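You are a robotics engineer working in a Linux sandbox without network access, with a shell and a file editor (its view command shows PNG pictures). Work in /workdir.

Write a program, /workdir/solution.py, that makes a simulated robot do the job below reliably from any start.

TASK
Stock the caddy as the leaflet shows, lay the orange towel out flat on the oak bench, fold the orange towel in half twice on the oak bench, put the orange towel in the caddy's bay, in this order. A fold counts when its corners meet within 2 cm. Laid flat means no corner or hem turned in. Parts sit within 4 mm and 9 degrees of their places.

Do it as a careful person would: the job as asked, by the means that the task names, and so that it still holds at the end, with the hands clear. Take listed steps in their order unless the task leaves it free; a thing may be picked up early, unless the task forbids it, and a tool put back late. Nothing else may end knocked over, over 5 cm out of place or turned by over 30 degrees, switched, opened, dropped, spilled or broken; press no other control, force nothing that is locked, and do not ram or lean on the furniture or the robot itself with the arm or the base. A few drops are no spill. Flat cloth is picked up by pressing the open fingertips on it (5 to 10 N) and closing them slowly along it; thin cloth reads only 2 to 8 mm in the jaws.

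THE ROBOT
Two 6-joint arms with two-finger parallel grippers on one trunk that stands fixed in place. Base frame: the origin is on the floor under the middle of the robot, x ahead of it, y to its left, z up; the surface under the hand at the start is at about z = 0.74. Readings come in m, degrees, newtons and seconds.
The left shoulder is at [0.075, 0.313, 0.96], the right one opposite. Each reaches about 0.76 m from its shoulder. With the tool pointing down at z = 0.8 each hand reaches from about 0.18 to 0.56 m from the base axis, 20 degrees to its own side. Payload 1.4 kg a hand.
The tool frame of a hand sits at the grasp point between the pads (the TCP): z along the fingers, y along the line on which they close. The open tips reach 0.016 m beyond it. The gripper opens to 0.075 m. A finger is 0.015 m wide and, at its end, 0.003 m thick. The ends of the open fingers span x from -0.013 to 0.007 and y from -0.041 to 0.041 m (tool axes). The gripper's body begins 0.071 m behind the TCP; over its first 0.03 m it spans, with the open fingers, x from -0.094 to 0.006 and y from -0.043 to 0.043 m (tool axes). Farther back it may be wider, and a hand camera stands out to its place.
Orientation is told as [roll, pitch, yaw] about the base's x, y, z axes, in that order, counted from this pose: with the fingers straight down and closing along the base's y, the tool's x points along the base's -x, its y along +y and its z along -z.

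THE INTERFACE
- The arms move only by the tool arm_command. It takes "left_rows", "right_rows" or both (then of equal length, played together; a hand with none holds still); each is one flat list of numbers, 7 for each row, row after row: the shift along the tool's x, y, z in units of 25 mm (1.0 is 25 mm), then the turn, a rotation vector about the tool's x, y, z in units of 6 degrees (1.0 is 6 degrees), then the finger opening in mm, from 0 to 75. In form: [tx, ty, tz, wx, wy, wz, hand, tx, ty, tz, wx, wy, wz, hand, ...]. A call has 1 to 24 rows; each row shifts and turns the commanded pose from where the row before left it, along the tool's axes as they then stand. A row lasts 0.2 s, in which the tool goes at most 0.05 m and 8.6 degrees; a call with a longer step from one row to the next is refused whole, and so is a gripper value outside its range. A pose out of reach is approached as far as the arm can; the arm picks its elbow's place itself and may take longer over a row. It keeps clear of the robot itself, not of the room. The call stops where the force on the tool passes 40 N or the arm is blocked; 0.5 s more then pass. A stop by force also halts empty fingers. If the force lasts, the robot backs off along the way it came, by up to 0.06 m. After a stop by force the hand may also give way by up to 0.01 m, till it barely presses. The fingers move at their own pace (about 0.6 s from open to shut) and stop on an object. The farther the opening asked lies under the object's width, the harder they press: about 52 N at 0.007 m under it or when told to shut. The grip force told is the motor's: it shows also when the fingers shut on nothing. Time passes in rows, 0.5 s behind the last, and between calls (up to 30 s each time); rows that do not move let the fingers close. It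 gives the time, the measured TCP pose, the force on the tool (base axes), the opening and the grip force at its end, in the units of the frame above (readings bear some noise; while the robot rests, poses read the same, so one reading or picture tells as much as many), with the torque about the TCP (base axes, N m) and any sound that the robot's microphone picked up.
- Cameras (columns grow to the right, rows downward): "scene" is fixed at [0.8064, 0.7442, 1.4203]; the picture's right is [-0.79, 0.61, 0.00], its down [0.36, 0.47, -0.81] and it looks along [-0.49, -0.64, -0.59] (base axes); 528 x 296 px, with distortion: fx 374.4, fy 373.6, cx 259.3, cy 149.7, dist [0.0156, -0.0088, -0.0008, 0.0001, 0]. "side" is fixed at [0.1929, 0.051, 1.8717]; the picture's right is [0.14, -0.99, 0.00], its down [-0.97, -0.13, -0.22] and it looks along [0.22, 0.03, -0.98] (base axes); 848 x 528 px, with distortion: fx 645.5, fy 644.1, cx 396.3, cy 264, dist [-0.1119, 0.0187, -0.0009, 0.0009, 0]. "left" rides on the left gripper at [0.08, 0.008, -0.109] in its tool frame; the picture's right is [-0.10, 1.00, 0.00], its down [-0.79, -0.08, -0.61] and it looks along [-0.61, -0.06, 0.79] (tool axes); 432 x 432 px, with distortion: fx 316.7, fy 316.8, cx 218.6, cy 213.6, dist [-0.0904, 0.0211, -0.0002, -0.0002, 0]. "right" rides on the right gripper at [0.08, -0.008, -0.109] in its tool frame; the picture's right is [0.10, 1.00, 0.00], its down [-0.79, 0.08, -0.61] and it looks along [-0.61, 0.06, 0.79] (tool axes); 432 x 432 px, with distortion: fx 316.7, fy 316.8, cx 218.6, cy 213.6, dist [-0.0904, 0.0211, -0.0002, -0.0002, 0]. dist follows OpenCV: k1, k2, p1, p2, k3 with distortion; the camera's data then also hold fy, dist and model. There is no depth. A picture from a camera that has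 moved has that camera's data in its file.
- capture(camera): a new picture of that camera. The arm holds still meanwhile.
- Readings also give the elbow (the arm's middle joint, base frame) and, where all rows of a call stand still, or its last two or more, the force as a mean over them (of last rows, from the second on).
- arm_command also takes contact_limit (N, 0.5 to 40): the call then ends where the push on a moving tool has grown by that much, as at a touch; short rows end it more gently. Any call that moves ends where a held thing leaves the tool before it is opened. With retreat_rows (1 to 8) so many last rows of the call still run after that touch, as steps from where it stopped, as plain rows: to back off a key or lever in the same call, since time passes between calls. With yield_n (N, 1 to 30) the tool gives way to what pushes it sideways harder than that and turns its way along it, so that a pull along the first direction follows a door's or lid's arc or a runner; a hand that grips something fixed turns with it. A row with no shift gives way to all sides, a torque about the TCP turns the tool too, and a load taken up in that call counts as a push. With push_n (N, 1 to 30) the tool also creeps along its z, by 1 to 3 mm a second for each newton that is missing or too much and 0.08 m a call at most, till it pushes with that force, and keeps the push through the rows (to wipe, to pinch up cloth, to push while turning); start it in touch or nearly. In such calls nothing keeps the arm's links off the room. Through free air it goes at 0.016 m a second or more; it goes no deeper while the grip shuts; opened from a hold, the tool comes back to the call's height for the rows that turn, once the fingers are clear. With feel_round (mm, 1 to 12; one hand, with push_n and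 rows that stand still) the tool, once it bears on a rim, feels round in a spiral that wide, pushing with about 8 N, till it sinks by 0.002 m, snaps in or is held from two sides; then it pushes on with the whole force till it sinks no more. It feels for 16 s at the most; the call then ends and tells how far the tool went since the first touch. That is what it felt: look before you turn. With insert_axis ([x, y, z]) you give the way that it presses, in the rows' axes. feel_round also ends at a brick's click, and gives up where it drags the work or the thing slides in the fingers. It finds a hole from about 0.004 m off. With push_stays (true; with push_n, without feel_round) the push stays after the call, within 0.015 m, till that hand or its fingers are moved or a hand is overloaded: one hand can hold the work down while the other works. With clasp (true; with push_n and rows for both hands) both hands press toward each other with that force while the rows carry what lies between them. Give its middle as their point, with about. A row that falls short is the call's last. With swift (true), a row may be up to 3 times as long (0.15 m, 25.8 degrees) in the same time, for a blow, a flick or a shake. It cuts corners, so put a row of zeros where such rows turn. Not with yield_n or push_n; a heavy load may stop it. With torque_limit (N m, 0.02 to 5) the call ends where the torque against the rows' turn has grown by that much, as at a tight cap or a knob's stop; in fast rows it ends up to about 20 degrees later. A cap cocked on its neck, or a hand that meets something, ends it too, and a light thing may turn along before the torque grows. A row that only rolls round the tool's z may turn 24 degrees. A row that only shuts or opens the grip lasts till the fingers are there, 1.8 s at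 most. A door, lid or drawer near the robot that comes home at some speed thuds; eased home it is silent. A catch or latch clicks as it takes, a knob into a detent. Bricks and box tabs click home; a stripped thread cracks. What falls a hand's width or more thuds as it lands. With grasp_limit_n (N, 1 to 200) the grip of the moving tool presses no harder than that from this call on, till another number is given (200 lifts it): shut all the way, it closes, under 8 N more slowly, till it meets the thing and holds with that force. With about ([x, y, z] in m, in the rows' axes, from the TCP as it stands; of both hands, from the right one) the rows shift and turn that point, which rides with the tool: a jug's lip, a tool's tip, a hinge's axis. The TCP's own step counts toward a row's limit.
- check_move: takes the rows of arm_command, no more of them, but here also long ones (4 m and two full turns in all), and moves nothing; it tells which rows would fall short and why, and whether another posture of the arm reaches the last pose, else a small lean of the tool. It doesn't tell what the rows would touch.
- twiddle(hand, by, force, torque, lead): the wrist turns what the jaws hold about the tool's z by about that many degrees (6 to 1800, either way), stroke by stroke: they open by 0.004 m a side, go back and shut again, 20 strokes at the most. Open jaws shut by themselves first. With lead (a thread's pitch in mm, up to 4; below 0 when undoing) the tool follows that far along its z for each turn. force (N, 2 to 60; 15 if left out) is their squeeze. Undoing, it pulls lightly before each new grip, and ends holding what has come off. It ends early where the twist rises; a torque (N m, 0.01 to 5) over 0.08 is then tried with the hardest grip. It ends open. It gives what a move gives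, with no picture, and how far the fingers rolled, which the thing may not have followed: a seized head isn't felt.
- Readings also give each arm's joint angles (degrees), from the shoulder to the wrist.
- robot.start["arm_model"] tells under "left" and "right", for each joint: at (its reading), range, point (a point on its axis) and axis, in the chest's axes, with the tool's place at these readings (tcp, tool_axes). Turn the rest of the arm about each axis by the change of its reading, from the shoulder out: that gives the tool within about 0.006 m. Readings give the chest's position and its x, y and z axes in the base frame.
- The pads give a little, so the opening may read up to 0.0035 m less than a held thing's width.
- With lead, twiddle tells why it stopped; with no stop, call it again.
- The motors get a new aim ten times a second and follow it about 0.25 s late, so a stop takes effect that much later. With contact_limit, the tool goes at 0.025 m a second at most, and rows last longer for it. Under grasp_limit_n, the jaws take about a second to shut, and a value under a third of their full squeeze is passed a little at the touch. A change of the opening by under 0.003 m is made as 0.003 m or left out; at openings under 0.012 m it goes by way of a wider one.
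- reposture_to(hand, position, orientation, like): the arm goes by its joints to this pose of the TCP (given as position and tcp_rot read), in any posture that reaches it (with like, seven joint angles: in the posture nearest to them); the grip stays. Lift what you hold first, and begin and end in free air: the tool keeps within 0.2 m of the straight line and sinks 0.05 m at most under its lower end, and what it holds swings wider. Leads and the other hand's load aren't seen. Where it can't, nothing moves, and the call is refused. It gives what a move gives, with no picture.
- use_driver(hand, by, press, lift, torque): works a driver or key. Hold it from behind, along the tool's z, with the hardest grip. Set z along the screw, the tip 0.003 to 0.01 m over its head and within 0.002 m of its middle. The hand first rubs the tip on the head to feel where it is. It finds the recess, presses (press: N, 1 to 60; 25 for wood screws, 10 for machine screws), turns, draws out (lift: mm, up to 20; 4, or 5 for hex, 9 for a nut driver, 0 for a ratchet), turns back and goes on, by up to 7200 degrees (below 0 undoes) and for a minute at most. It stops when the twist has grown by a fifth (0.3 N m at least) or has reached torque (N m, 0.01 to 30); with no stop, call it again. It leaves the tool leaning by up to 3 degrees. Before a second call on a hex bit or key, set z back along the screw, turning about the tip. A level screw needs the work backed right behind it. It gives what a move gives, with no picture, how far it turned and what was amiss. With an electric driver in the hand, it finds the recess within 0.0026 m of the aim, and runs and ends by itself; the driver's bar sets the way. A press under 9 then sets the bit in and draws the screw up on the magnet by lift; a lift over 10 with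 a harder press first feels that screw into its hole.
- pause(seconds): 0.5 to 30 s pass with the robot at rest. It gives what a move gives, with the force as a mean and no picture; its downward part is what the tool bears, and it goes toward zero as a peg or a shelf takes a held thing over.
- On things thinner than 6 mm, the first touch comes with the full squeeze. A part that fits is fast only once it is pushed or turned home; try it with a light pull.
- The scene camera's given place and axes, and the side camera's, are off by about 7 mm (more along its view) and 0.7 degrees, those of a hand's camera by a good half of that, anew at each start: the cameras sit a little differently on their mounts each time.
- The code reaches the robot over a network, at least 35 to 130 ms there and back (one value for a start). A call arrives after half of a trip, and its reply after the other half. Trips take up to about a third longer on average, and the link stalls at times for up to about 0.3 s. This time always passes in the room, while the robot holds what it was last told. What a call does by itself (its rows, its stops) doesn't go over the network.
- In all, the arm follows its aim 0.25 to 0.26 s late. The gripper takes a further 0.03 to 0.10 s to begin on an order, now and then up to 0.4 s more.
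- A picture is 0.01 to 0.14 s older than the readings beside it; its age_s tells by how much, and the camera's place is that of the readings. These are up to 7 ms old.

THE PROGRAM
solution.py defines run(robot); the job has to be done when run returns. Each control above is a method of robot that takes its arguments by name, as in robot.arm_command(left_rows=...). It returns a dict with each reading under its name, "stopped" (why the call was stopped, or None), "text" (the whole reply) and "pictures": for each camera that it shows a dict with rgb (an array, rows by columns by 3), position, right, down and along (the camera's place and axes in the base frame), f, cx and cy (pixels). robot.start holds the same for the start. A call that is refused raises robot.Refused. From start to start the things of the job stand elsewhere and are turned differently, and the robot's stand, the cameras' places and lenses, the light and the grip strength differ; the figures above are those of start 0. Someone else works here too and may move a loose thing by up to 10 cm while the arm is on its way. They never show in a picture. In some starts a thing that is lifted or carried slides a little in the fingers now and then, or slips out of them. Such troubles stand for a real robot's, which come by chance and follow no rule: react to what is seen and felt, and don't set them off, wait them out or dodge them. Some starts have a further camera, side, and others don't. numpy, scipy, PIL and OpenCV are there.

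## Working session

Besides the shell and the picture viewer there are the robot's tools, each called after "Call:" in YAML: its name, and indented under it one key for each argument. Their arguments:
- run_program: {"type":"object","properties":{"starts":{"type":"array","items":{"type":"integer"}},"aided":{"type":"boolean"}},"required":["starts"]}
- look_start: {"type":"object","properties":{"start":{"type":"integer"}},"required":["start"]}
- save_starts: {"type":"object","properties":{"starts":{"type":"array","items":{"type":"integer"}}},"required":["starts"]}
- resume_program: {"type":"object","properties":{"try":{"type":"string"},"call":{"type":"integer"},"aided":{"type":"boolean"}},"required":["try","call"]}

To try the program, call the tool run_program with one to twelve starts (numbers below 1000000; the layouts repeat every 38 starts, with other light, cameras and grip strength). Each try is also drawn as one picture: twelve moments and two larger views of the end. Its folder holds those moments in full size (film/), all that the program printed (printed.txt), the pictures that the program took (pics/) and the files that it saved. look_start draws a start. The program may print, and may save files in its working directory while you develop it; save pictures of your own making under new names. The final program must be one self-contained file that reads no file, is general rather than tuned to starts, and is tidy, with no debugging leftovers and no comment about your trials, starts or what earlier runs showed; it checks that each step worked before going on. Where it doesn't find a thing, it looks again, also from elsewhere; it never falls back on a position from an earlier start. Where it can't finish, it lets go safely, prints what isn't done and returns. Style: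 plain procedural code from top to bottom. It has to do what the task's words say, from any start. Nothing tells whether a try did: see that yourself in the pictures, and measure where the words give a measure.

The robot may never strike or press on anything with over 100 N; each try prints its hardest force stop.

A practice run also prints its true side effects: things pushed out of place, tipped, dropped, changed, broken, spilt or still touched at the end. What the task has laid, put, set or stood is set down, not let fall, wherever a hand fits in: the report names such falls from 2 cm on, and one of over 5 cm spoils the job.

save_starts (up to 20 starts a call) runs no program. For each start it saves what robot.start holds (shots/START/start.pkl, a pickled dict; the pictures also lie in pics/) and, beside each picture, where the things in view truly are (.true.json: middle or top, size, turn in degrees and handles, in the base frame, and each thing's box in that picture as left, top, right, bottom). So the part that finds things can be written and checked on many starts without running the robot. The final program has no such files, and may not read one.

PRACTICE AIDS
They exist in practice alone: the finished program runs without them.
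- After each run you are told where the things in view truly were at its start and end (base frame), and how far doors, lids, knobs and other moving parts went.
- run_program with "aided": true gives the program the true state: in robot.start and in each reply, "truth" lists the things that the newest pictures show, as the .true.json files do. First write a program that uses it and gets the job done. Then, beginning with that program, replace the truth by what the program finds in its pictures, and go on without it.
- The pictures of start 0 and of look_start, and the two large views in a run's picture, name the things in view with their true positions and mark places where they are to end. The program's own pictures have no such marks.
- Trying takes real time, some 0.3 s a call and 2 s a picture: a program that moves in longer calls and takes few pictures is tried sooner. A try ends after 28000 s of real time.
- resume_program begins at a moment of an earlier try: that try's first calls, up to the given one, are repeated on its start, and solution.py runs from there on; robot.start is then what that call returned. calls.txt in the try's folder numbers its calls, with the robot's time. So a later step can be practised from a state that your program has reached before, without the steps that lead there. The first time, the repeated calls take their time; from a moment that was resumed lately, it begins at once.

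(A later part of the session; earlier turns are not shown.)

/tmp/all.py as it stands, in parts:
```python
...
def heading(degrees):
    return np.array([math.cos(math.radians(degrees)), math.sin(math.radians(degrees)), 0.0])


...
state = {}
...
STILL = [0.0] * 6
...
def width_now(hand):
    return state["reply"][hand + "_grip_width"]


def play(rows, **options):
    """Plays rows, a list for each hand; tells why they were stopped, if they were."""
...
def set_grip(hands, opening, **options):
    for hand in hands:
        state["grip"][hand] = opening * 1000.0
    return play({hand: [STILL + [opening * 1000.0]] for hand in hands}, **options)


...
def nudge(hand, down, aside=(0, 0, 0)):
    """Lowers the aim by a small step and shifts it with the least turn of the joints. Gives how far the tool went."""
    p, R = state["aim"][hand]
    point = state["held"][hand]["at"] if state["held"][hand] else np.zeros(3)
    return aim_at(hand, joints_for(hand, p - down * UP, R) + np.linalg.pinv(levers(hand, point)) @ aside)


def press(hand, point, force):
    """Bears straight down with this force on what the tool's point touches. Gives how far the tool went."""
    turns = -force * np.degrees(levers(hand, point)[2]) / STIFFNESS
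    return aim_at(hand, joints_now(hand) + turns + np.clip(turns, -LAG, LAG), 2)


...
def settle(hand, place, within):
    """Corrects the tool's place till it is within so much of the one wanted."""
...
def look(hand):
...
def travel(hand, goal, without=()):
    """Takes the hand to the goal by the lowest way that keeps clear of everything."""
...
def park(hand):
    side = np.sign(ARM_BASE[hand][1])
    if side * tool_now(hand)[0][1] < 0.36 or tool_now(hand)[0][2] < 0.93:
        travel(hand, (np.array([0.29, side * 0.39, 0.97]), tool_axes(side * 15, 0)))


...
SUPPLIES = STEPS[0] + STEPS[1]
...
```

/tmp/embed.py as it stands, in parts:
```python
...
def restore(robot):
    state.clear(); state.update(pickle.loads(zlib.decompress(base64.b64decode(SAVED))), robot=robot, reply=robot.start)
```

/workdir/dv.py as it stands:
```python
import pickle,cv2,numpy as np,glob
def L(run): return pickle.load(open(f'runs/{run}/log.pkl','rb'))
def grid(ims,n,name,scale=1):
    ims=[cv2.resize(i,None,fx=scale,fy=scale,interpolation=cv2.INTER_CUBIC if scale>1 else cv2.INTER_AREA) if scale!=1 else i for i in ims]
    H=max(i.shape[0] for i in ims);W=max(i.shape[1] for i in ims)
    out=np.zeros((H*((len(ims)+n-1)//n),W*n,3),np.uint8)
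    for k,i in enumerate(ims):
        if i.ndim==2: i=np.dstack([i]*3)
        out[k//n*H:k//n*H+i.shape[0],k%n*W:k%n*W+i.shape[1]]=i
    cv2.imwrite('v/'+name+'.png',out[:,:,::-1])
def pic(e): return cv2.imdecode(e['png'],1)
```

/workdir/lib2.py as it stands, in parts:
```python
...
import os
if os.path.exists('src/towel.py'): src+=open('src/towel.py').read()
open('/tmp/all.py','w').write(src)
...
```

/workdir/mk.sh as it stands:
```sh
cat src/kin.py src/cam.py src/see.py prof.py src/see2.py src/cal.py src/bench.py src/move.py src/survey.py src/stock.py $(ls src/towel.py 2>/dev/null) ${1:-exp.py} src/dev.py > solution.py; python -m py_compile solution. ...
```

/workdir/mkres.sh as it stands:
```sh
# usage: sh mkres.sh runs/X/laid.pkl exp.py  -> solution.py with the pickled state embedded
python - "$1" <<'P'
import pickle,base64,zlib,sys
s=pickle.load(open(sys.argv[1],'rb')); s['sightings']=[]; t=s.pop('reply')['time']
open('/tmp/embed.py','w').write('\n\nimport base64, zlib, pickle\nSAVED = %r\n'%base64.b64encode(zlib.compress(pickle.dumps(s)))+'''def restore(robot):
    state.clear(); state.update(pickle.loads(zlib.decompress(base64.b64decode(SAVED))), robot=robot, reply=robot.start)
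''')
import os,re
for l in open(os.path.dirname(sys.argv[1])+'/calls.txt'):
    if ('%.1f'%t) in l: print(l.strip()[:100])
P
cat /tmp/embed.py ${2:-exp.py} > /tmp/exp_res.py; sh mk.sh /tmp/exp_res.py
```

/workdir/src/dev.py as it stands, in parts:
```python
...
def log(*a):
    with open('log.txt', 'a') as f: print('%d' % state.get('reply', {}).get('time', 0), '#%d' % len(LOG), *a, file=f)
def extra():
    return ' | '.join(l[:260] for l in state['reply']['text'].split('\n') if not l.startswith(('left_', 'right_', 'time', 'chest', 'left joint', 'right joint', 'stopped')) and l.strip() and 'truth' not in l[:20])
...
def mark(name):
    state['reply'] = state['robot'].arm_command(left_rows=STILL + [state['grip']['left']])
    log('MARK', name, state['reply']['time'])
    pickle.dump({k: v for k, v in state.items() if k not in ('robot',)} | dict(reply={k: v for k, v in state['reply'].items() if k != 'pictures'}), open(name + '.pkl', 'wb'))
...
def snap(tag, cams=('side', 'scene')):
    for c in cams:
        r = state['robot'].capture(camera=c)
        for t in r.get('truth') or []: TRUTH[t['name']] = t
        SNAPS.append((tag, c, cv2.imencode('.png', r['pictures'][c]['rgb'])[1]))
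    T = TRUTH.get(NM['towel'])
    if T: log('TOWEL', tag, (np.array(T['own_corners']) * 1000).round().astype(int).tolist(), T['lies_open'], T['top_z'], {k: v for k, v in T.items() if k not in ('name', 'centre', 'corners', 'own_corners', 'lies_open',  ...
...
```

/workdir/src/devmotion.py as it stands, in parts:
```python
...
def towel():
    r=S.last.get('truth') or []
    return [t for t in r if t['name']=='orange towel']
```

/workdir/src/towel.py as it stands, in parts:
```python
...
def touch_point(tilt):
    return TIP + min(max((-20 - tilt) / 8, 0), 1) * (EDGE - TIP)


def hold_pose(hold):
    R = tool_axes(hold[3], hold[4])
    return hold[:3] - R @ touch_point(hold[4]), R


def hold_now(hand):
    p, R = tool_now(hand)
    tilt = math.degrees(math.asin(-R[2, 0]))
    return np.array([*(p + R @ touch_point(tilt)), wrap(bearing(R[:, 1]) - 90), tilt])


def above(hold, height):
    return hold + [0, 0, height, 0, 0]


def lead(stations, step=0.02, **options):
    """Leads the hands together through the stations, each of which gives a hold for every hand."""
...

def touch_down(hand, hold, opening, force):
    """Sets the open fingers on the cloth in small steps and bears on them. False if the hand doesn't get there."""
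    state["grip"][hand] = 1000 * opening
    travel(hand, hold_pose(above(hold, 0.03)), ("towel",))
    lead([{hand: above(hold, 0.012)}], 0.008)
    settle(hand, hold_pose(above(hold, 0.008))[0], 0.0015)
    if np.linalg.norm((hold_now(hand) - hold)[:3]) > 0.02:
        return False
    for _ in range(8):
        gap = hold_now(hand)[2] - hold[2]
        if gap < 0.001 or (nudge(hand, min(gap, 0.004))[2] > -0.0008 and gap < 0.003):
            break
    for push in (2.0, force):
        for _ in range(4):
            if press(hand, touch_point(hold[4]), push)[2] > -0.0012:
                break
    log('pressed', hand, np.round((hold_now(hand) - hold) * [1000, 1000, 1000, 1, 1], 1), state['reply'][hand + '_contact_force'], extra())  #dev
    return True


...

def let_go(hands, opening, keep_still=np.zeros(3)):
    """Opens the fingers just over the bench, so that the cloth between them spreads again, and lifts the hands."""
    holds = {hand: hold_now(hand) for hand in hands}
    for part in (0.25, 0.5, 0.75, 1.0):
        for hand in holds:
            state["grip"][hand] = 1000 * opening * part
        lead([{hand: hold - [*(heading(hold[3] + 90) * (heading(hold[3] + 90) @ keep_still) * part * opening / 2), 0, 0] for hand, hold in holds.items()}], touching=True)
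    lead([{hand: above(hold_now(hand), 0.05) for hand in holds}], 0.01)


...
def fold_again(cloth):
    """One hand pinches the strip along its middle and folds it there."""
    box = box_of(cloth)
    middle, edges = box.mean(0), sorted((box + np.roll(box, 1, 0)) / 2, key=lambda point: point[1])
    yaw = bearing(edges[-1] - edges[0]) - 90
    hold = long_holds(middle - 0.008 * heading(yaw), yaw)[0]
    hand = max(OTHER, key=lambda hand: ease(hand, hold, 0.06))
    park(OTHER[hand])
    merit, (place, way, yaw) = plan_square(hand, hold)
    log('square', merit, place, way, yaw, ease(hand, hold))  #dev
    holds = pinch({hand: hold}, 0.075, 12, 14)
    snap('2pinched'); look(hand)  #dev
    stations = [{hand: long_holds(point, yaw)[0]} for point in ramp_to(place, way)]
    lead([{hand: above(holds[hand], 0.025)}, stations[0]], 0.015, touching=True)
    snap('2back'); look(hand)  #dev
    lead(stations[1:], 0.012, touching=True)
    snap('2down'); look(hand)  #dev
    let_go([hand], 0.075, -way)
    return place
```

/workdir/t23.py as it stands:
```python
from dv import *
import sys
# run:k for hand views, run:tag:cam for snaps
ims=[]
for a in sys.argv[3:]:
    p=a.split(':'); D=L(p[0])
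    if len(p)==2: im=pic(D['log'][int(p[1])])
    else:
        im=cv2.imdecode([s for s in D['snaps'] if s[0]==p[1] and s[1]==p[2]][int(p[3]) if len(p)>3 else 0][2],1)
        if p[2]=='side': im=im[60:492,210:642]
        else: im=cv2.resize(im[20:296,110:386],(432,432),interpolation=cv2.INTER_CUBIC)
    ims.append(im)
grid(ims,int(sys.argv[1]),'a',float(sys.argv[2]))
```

View /workdir/v/a.png

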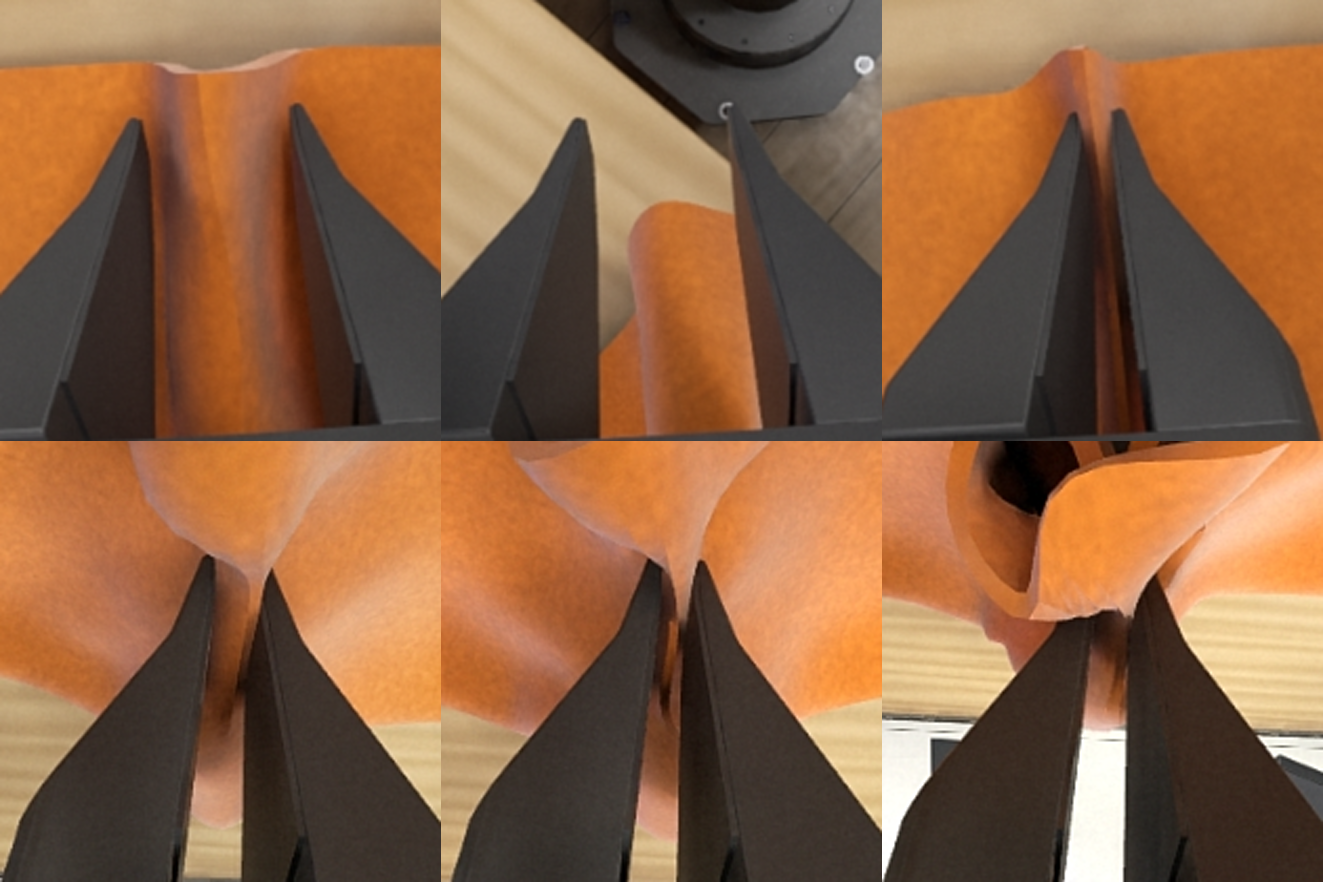

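```bash
cd /workdir
python - <<'E'
s=open('src/towel.py').read()
a=s.index("def touch_down("); b=s.index("def let_go(")
s=s[:a]+'''def bear_on(hand, hold, force):
    """Lowers the fingers in small steps till they rest, and bears on them."""
    for _ in range(8):
        gap = hold_now(hand)[2] - hold[2]
        if gap < 0.001 or (nudge(hand, min(gap, 0.004))[2] > -0.0008 and gap < 0.003):
            break
    for push in (2.0, force):
        for _ in range(4):
            if press(hand, touch_point(hold[4]), push)[2] > -0.0012:
                break
    log('pressed', hand, np.round((hold_now(hand) - hold) * [1000, 1000, 1000, 1, 1], 1), state['reply'][hand + '_contact_force'], extra())  #dev


def touch_down(hand, hold, opening, force):
    """Sets the open fingers on the cloth. False if the hand doesn't get there."""
    state["grip"][hand] = 1000 * opening
    travel(hand, hold_pose(above(hold, 0.03)), ("towel",))
    lead([{hand: above(hold, 0.012)}], 0.008)
    settle(hand, hold_pose(above(hold, 0.008))[0], 0.0015)
    if np.linalg.norm((hold_now(hand) - hold)[:3]) > 0.02:
        return False
    bear_on(hand, hold, force)
    return True


def close_on(holds, force, keep_still=np.zeros(3), down_to=0.0):
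    """Closes the fingers slowly along the cloth, but for those on the side keep_still. Gives the holds as they then are."""
    for _ in range(3):
        rows, count = {}, int(max(width_now(hand) - down_to for hand in holds) / 0.004) + 1
        for hand in holds:
            (p, R), width, closing = state["aim"][hand], width_now(hand), heading(holds[hand][3] + 90)
            shift = width / 2 * (closing @ keep_still) * closing
            state["aim"][hand], state["grip"][hand] = (p + shift, R), 1000 * down_to
            rows[hand] = [[*(shift @ R / count / 0.025), 0, 0, 0, 1000 * w] for w in np.linspace(width, down_to, count + 1)[1:]] + [STILL + [1000 * down_to]] * 2
        if not play(rows, grasp_limit_n=200):
            break
        for hand in holds:
            state["grip"][hand] = 1000 * width_now(hand)
            press(hand, touch_point(holds[hand][4]), force)
    for hand in holds: log('closed', hand, np.round((hold_now(hand) - holds[hand]) * [1000, 1000, 1000, 1, 1], 1), state['reply'][hand + '_contact_force'], width_now(hand), extra())  #dev
    return {hand: np.array([*hold_now(hand)[:2], hold[2], hold_now(hand)[3], hold[4]]) for hand, hold in holds.items()}


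def pinch(holds, opening, force=7, keep_still=np.zeros(3)):
    """Presses the open fingers on the cloth, closes them along it and lifts a little. Gives the holds as they then are."""
    if not all(touch_down(hand, hold, opening, force) for hand, hold in holds.items()):
        return None
    caught = close_on(holds, force, keep_still)
    lead([{hand: above(hold, 0.008) for hand, hold in caught.items()}], 0.004)
    return caught


def deep_pinch(hand, hold, force, rise=0.03):
    """Pinches up a ridge, draws it taller and grips it again lower down, so that the inner layers are held too."""
    if not touch_down(hand, hold, 0.075, force):
        return None
    hold = close_on({hand: hold}, force, down_to=0.012)[hand]
    snap('gathered', ('scene',))  #dev
    lead([{hand: above(hold, rise)}], 0.006)
    snap('drawn', ('scene',))  #dev
    set_grip([hand], 0.05)
    snap('loose', ('scene',))  #dev
    lead([{hand: above(hold, 0.006)}], 0.008)
    bear_on(hand, hold, 5)
    snap('again', ('scene',)); look(hand)  #dev
    hold = close_on({hand: hold}, 5)[hand]
    lead([{hand: above(hold, 0.008)}], 0.004)
    return hold


'''+s[b:]
s=s.replace("holds = pinch({hand: hold}, 0.075, 12, 14)","holds = {hand: deep_pinch(hand, hold, 13)}")
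open('src/towel.py','w').write(s)
E
cat > exp.py <<'E'


def run(robot):
    restore(robot)
    import pickle
    box = np.array([[0.293, -0.12, .747], [0.455, -0.119, .747], [0.447, 0.197, .747], [0.288, 0.195, .747]])
    global box_of
    keep_box, box_of = box_of, lambda c: box
    place = fold_again(None)
    box_of = keep_box
    park('left'); snap('fold2')
    mark('fold2')
E
sh mkres.sh runs/024_start12/fold1.pkl
```

```text
229 350.4 s arm_command
```

Call:
resume_program:
  try: "024_start12"
  call: 229
  aided: true

```text
start 12: the program ran to its end; ended at 411 s after 48 calls; force stops 0; side effects: none; picture: runs/025_start12/film.png
truly, at the start (base frame, m): grey cleaning caddy middle [0.472, -0.315, 0.754], turned -90.0 degrees; blue screen spray middle [0.529, 0.396, 0.808], turned -103.0 degrees; red air blower middle [0.456, 0.411, 0.808], turned -103.0 degrees; white swab tube middle [0.449, 0.339, 0.787], turned -103.0 degrees; yellow key brush middle [0.64, 0.346, 0.794], turned 19.0 degrees; green gel tub middle [0.363, 0.432, 0.772], turned -103.0 degrees; purple lube bottle middle [0.325, 0.367, 0.786], turned -103.0 degrees; pink keycap puller middle [0.386, 0.353, 0.798], turned -103.0 degrees; orange towel middle [0.451, 0.13, 0.756], its own corners [[0.409, 0.166, 0.743], [0.388, 0.025, 0.747], [0.578, 0.088, 0.743], [0.524, 0.277, 0.76]], 44% lying open; oak bench top [0.658, 0.03, 0.74], turned -90.0 degrees; caddy's bay top [0.413, -0.316, 0.746], turned -90.0 degrees; beige supplies tray middle [0.429, 0.382, 0.746], turned -103.0 degrees
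truly, at the end (base frame, m): grey cleaning caddy middle [0.472, -0.315, 0.754], turned -90.0 degrees; blue screen spray middle [0.529, 0.396, 0.808], turned -103.0 degrees; red air blower middle [0.456, 0.411, 0.808], turned -103.0 degrees; white swab tube middle [0.449, 0.339, 0.787], turned -103.0 degrees; yellow key brush middle [0.64, 0.346, 0.794], turned 19.0 degrees; green gel tub middle [0.363, 0.432, 0.772], turned -103.0 degrees; purple lube bottle middle [0.325, 0.367, 0.786], turned -103.0 degrees; pink keycap puller middle [0.386, 0.353, 0.798], turned -103.0 degrees; orange towel middle [0.418, 0.091, 0.753], its own corners [[0.333, 0.116, 0.769], [0.319, 0.115, 0.743], [0.34, 0.14, 0.743], [0.331, 0.121, 0.765]], 28% lying open; oak bench top [0.658, 0.03, 0.74], turned -90.0 degrees; caddy's bay top [0.413, -0.316, 0.746], turned -90.0 degrees; beige supplies tray middle [0.429, 0.382, 0.746], turned -103.0 degrees; light tiles lead middle [0.492, -0.637, 1.012]; light tiles plug middle [0.55, -0.623, 1.0], turned -180.0 degrees
```

```bash
cd /workdir; grep -v -E " (travel|nudge|station|MOVED) " runs/025_start12/log.txt | sed -E 's/move (.) [0-9]+ t? ?\[[^]]*\] \[[^]]*\]/\1/' | cut -c1-150; R=025_start12; OMP_NUM_THREADS=1 python t23.py 4 0.8 $R:0 $R:1 $R:2 $R:3 $R:2back:scene $R:2down:scene $R:fold2:scene $R:fold2:side
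```

```text
350 #0 square 6.0 [0.396 0.08  0.743] [ 0.70710678 -0.70710678  0.        ] 45.0 3.765096560189818
353 #0 l 75.0  
355 #0 l 75.0  
363 #0 pressed left [-0.  -0.3 -2.7  0.1 -0.4] [-1.2, 1.0, 13.9] 
367 #0 closed left [-2.1  0.9 -2.9  0.5 -1.2] [-0.8, 1.0, 13.9] 0.0324 
367 #0 TOWEL gathered [[287, 173, 748], [288, -97, 747], [312, -102, 745], [289, 170, 743]] 0.42 0.787 
370 #0 l 32.0  
370 #0 TOWEL drawn [[299, 165, 748], [286, -88, 747], [309, -94, 746], [301, 161, 743]] 0.41 0.802 
371 #0 TOWEL loose [[299, 165, 748], [286, -88, 747], [309, -94, 746], [301, 161, 743]] 0.42 0.791 
373 #0 l 50.0  
382 #0 pressed left [ 4.6 -1.6  1.1  0.6  0.5] [3.1, -1.5, 7.5] 
382 #0 TOWEL again [[299, 165, 748], [285, -88, 747], [309, -94, 746], [301, 161, 743]] 0.42 0.786 
386 #1 closed left [ 3.2 -0.5  1.2  0.6  0.2] [-1.2, 0.6, 7.1] 0.0336 
387 #1 l 33.5  
387 #1 TOWEL 2pinched [[297, 159, 748], [279, -77, 746], [300, -86, 743], [299, 156, 743]] 0.39 0.793 
391 #2 l 33.4  
391 #2 TOWEL 2back [[291, 184, 758], [314, 129, 743], [335, 141, 743], [298, 183, 745]] 0.13 0.936 
397 #3 l 33.4  
397 #3 TOWEL 2down [[327, 127, 776], [316, 125, 743], [340, 140, 743], [326, 129, 771]] 0.25 0.806 
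399 #4 l 33.4  
400 #4 l 37.4  
401 #4 l 56.6  
402 #4 l 74.6  
404 #4 l 74.6  
409 #4 l 74.6  
409 #4 TOWEL fold2 [[333, 116, 769], [319, 115, 743], [340, 140, 743], [331, 121, 765]] 0.28 0.797 
410 #4 MARK fold2 410.9
410 #4 END real 185 cpu 2
```

View /workdir/v/a.png

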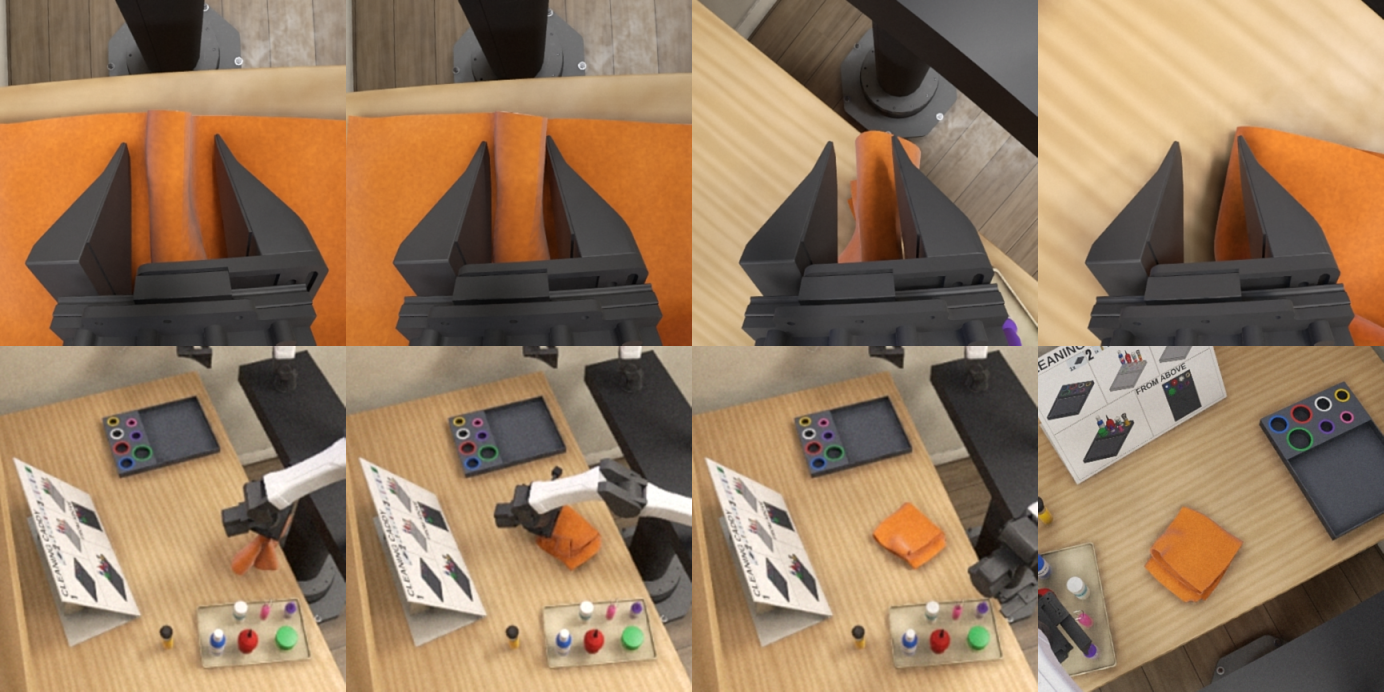

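```bash
cd /workdir && cat > exp.py <<'E'


def run(robot):
    restore(robot)
    for n in SUPPLIES: state['things'][n]['at'] = state['things'][n]['at']
    for hand, y, yaw in (('right', -0.10, 90), ('left', 0.17, -90)):
        for x in (0.40, 0.43):
            travel(hand, hold_pose(np.array([x, y, 0.81, yaw, 42.0]))); look(hand)
        park(hand)
    hold = np.array([0.364, 0.0375, 0.747, 0, -35.0])
    travel('right', hold_pose(np.array([0.5, -0.09, 0.80, 110, 35.0]))); look('right')
    touch_down('left', hold, 0.06, 13); look('right')
    close_on({'left': hold}, 13, down_to=0.04); look('right'); snap('a', ('scene',))
    hold = close_on({'left': hold}, 13)['left']; look('right'); look('left'); snap('b', ('scene',))
    lead([{'left': above(hold, 0.02)}], 0.004); look('right'); look('left'); snap('c', ('scene',))
E
sh mkres.sh runs/024_start12/fold1.pkl
```

```text
229 350.4 s arm_command
```

Call:
resume_program:
  try: "024_start12"
  call: 229
  aided: true

```text
start 12: the program ran to its end; ended at 416 s after 39 calls; force stops 0; side effects: care towel is still touched; picture: runs/026_start12/film.png
truly, at the start (base frame, m): grey cleaning caddy middle [0.472, -0.315, 0.754], turned -90.0 degrees; blue screen spray middle [0.529, 0.396, 0.808], turned -103.0 degrees; red air blower middle [0.456, 0.411, 0.808], turned -103.0 degrees; white swab tube middle [0.449, 0.339, 0.787], turned -103.0 degrees; yellow key brush middle [0.64, 0.346, 0.794], turned 19.0 degrees; green gel tub middle [0.363, 0.432, 0.772], turned -103.0 degrees; purple lube bottle middle [0.325, 0.367, 0.786], turned -103.0 degrees; pink keycap puller middle [0.386, 0.353, 0.798], turned -103.0 degrees; orange towel middle [0.451, 0.13, 0.756], its own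 corners [[0.409, 0.166, 0.743], [0.388, 0.025, 0.747], [0.578, 0.088, 0.743], [0.524, 0.277, 0.76]], 44% lying open; oak bench top [0.658, 0.03, 0.74], turned -90.0 degrees; caddy's bay top [0.413, -0.316, 0.746], turned -90.0 degrees; beige supplies tray middle [0.429, 0.382, 0.746], turned -103.0 degrees
truly, at the end (base frame, m): grey cleaning caddy middle [0.472, -0.315, 0.754], turned -90.0 degrees; blue screen spray middle [0.529, 0.396, 0.808], turned -103.0 degrees; red air blower middle [0.456, 0.411, 0.808], turned -103.0 degrees; white swab tube middle [0.449, 0.339, 0.787], turned -103.0 degrees; yellow key brush middle [0.64, 0.346, 0.794], turned 19.0 degrees; green gel tub middle [0.363, 0.432, 0.772], turned -103.0 degrees; purple lube bottle middle [0.325, 0.367, 0.786], turned -103.0 degrees; pink keycap puller middle [0.386, 0.353, 0.798], turned -103.0 degrees; orange towel middle [0.361, 0.04, 0.749], its own corners [[0.279, 0.174, 0.748], [0.28, -0.092, 0.746], [0.303, -0.098, 0.746], [0.282, 0.171, 0.743]], 44% lying open; oak bench top [0.658, 0.03, 0.74], turned -90.0 degrees; caddy's bay top [0.413, -0.316, 0.746], turned -90.0 degrees; caddy leaflet middle [0.808, 0.056, 0.873], turned -83.0 degrees; beige supplies tray middle [0.429, 0.382, 0.746], turned -103.0 degrees
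```

```bash
cd /workdir && cat > sw.sh <<'E'
grep -v -E " (travel|nudge|station|MOVED) " runs/$1/log.txt | sed -E 's/#[0-9]+ move (.) [0-9]+ t? ?\[[^]]*\] \[[^]]*\]/\1/' | cut -c1-${2:-150} | awk '{ if ($2=="l"||$2=="r") printf "%s ", $2 $3 ($4?"!":""); else print }'
E
sh sw.sh 026_start12; R=026_start12; OMP_NUM_THREADS=1 python t23.py 3 1 $R:0 $R:1 $R:3 $R:6 $R:7 $R:9
```

```text
r75.0 r75.0 r75.0 l75.0 l75.0 l75.0 r75.0 l60.0 l60.0 399 #5 pressed left [-1.3  1.8 -3.   0.6 -0.7] [3.4, -1.1, 15.4] 
404 #6 closed left [-5.6  4.4 -3.7  1.3 -2.7] [-0.8, 1.2, 15.1] 0.0388 
404 #7 TOWEL a [[280, 184, 748], [286, -106, 747], [309, -111, 746], [283, 180, 743]] 0.48 0.784 
412 #7 closed left [-5.4  4.7 -4.   1.2 -2.6] [-0.5, 0.7, 15.4] 0.0072 
412 #9 TOWEL b [[280, 173, 748], [283, -95, 747], [307, -100, 746], [282, 170, 743]] 0.44 0.79 
l7.0 415 #11 TOWEL c [[279, 174, 748], [280, -92, 746], [303, -98, 746], [282, 171, 743]] 0.44 0.789 
415 #11 END real 207 cpu 2
```

View /workdir/v/a.png

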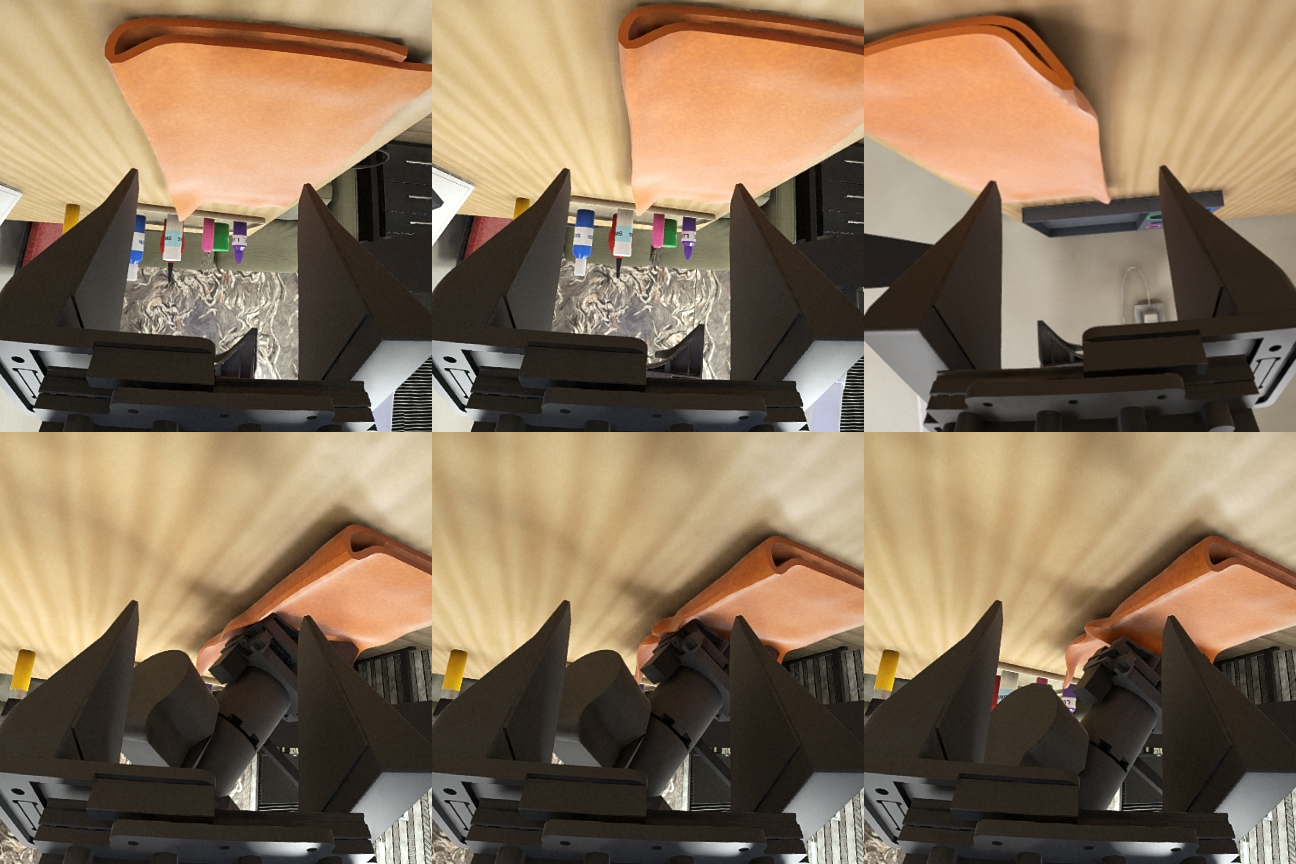

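```bash
cd /workdir; wc -l src/*.py exp.py; cat mk.sh mkres.sh sh.sh sw.sh
```

```text
    75 src/bench.py
   175 src/cal.py
    43 src/cam.py
    57 src/dev.py
    56 src/devmore.py
    63 src/devmotion.py
    96 src/kin.py
   333 src/move.py
    46 src/see.py
   231 src/see2.py
   414 src/stock.py
   201 src/survey.py
   385 src/towel.py
    15 exp.py
  2190 total
cat src/kin.py src/cam.py src/see.py prof.py src/see2.py src/cal.py src/bench.py src/move.py src/survey.py src/stock.py $(ls src/towel.py 2>/dev/null) ${1:-exp.py} src/dev.py > solution.py; python -m py_compile solution.py
# usage: sh mkres.sh runs/X/laid.pkl exp.py  -> solution.py with the pickled state embedded
python - "$1" <<'P'
import pickle,base64,zlib,sys
s=pickle.load(open(sys.argv[1],'rb')); s['sightings']=[]; t=s.pop('reply')['time']
open('/tmp/embed.py','w').write('\n\nimport base64, zlib, pickle\nSAVED = %r\n'%base64.b64encode(zlib.compress(pickle.dumps(s)))+'''def restore(robot):
    state.clear(); state.update(pickle.loads(zlib.decompress(base64.b64decode(SAVED))), robot=robot, reply=robot.start)
''')
import os,re
for l in open(os.path.dirname(sys.argv[1])+'/calls.txt'):
    if ('%.1f'%t) in l: print(l.strip()[:100])
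P
cat /tmp/embed.py ${2:-exp.py} > /tmp/exp_res.py; sh mk.sh /tmp/exp_res.py
grep -v -E " (move|travel|nudge|station|survey|MOVED) " runs/$1/log.txt | cut -c1-${2:-200}
grep -v -E " (travel|nudge|station|MOVED) " runs/$1/log.txt | sed -E 's/#[0-9]+ move (.) [0-9]+ t? ?\[[^]]*\] \[[^]]*\]/\1/' | cut -c1-${2:-150} | awk '{ if ($2=="l"||$2=="r") printf "%s ", $2 $3 ($4?"!":""); else print }'
```

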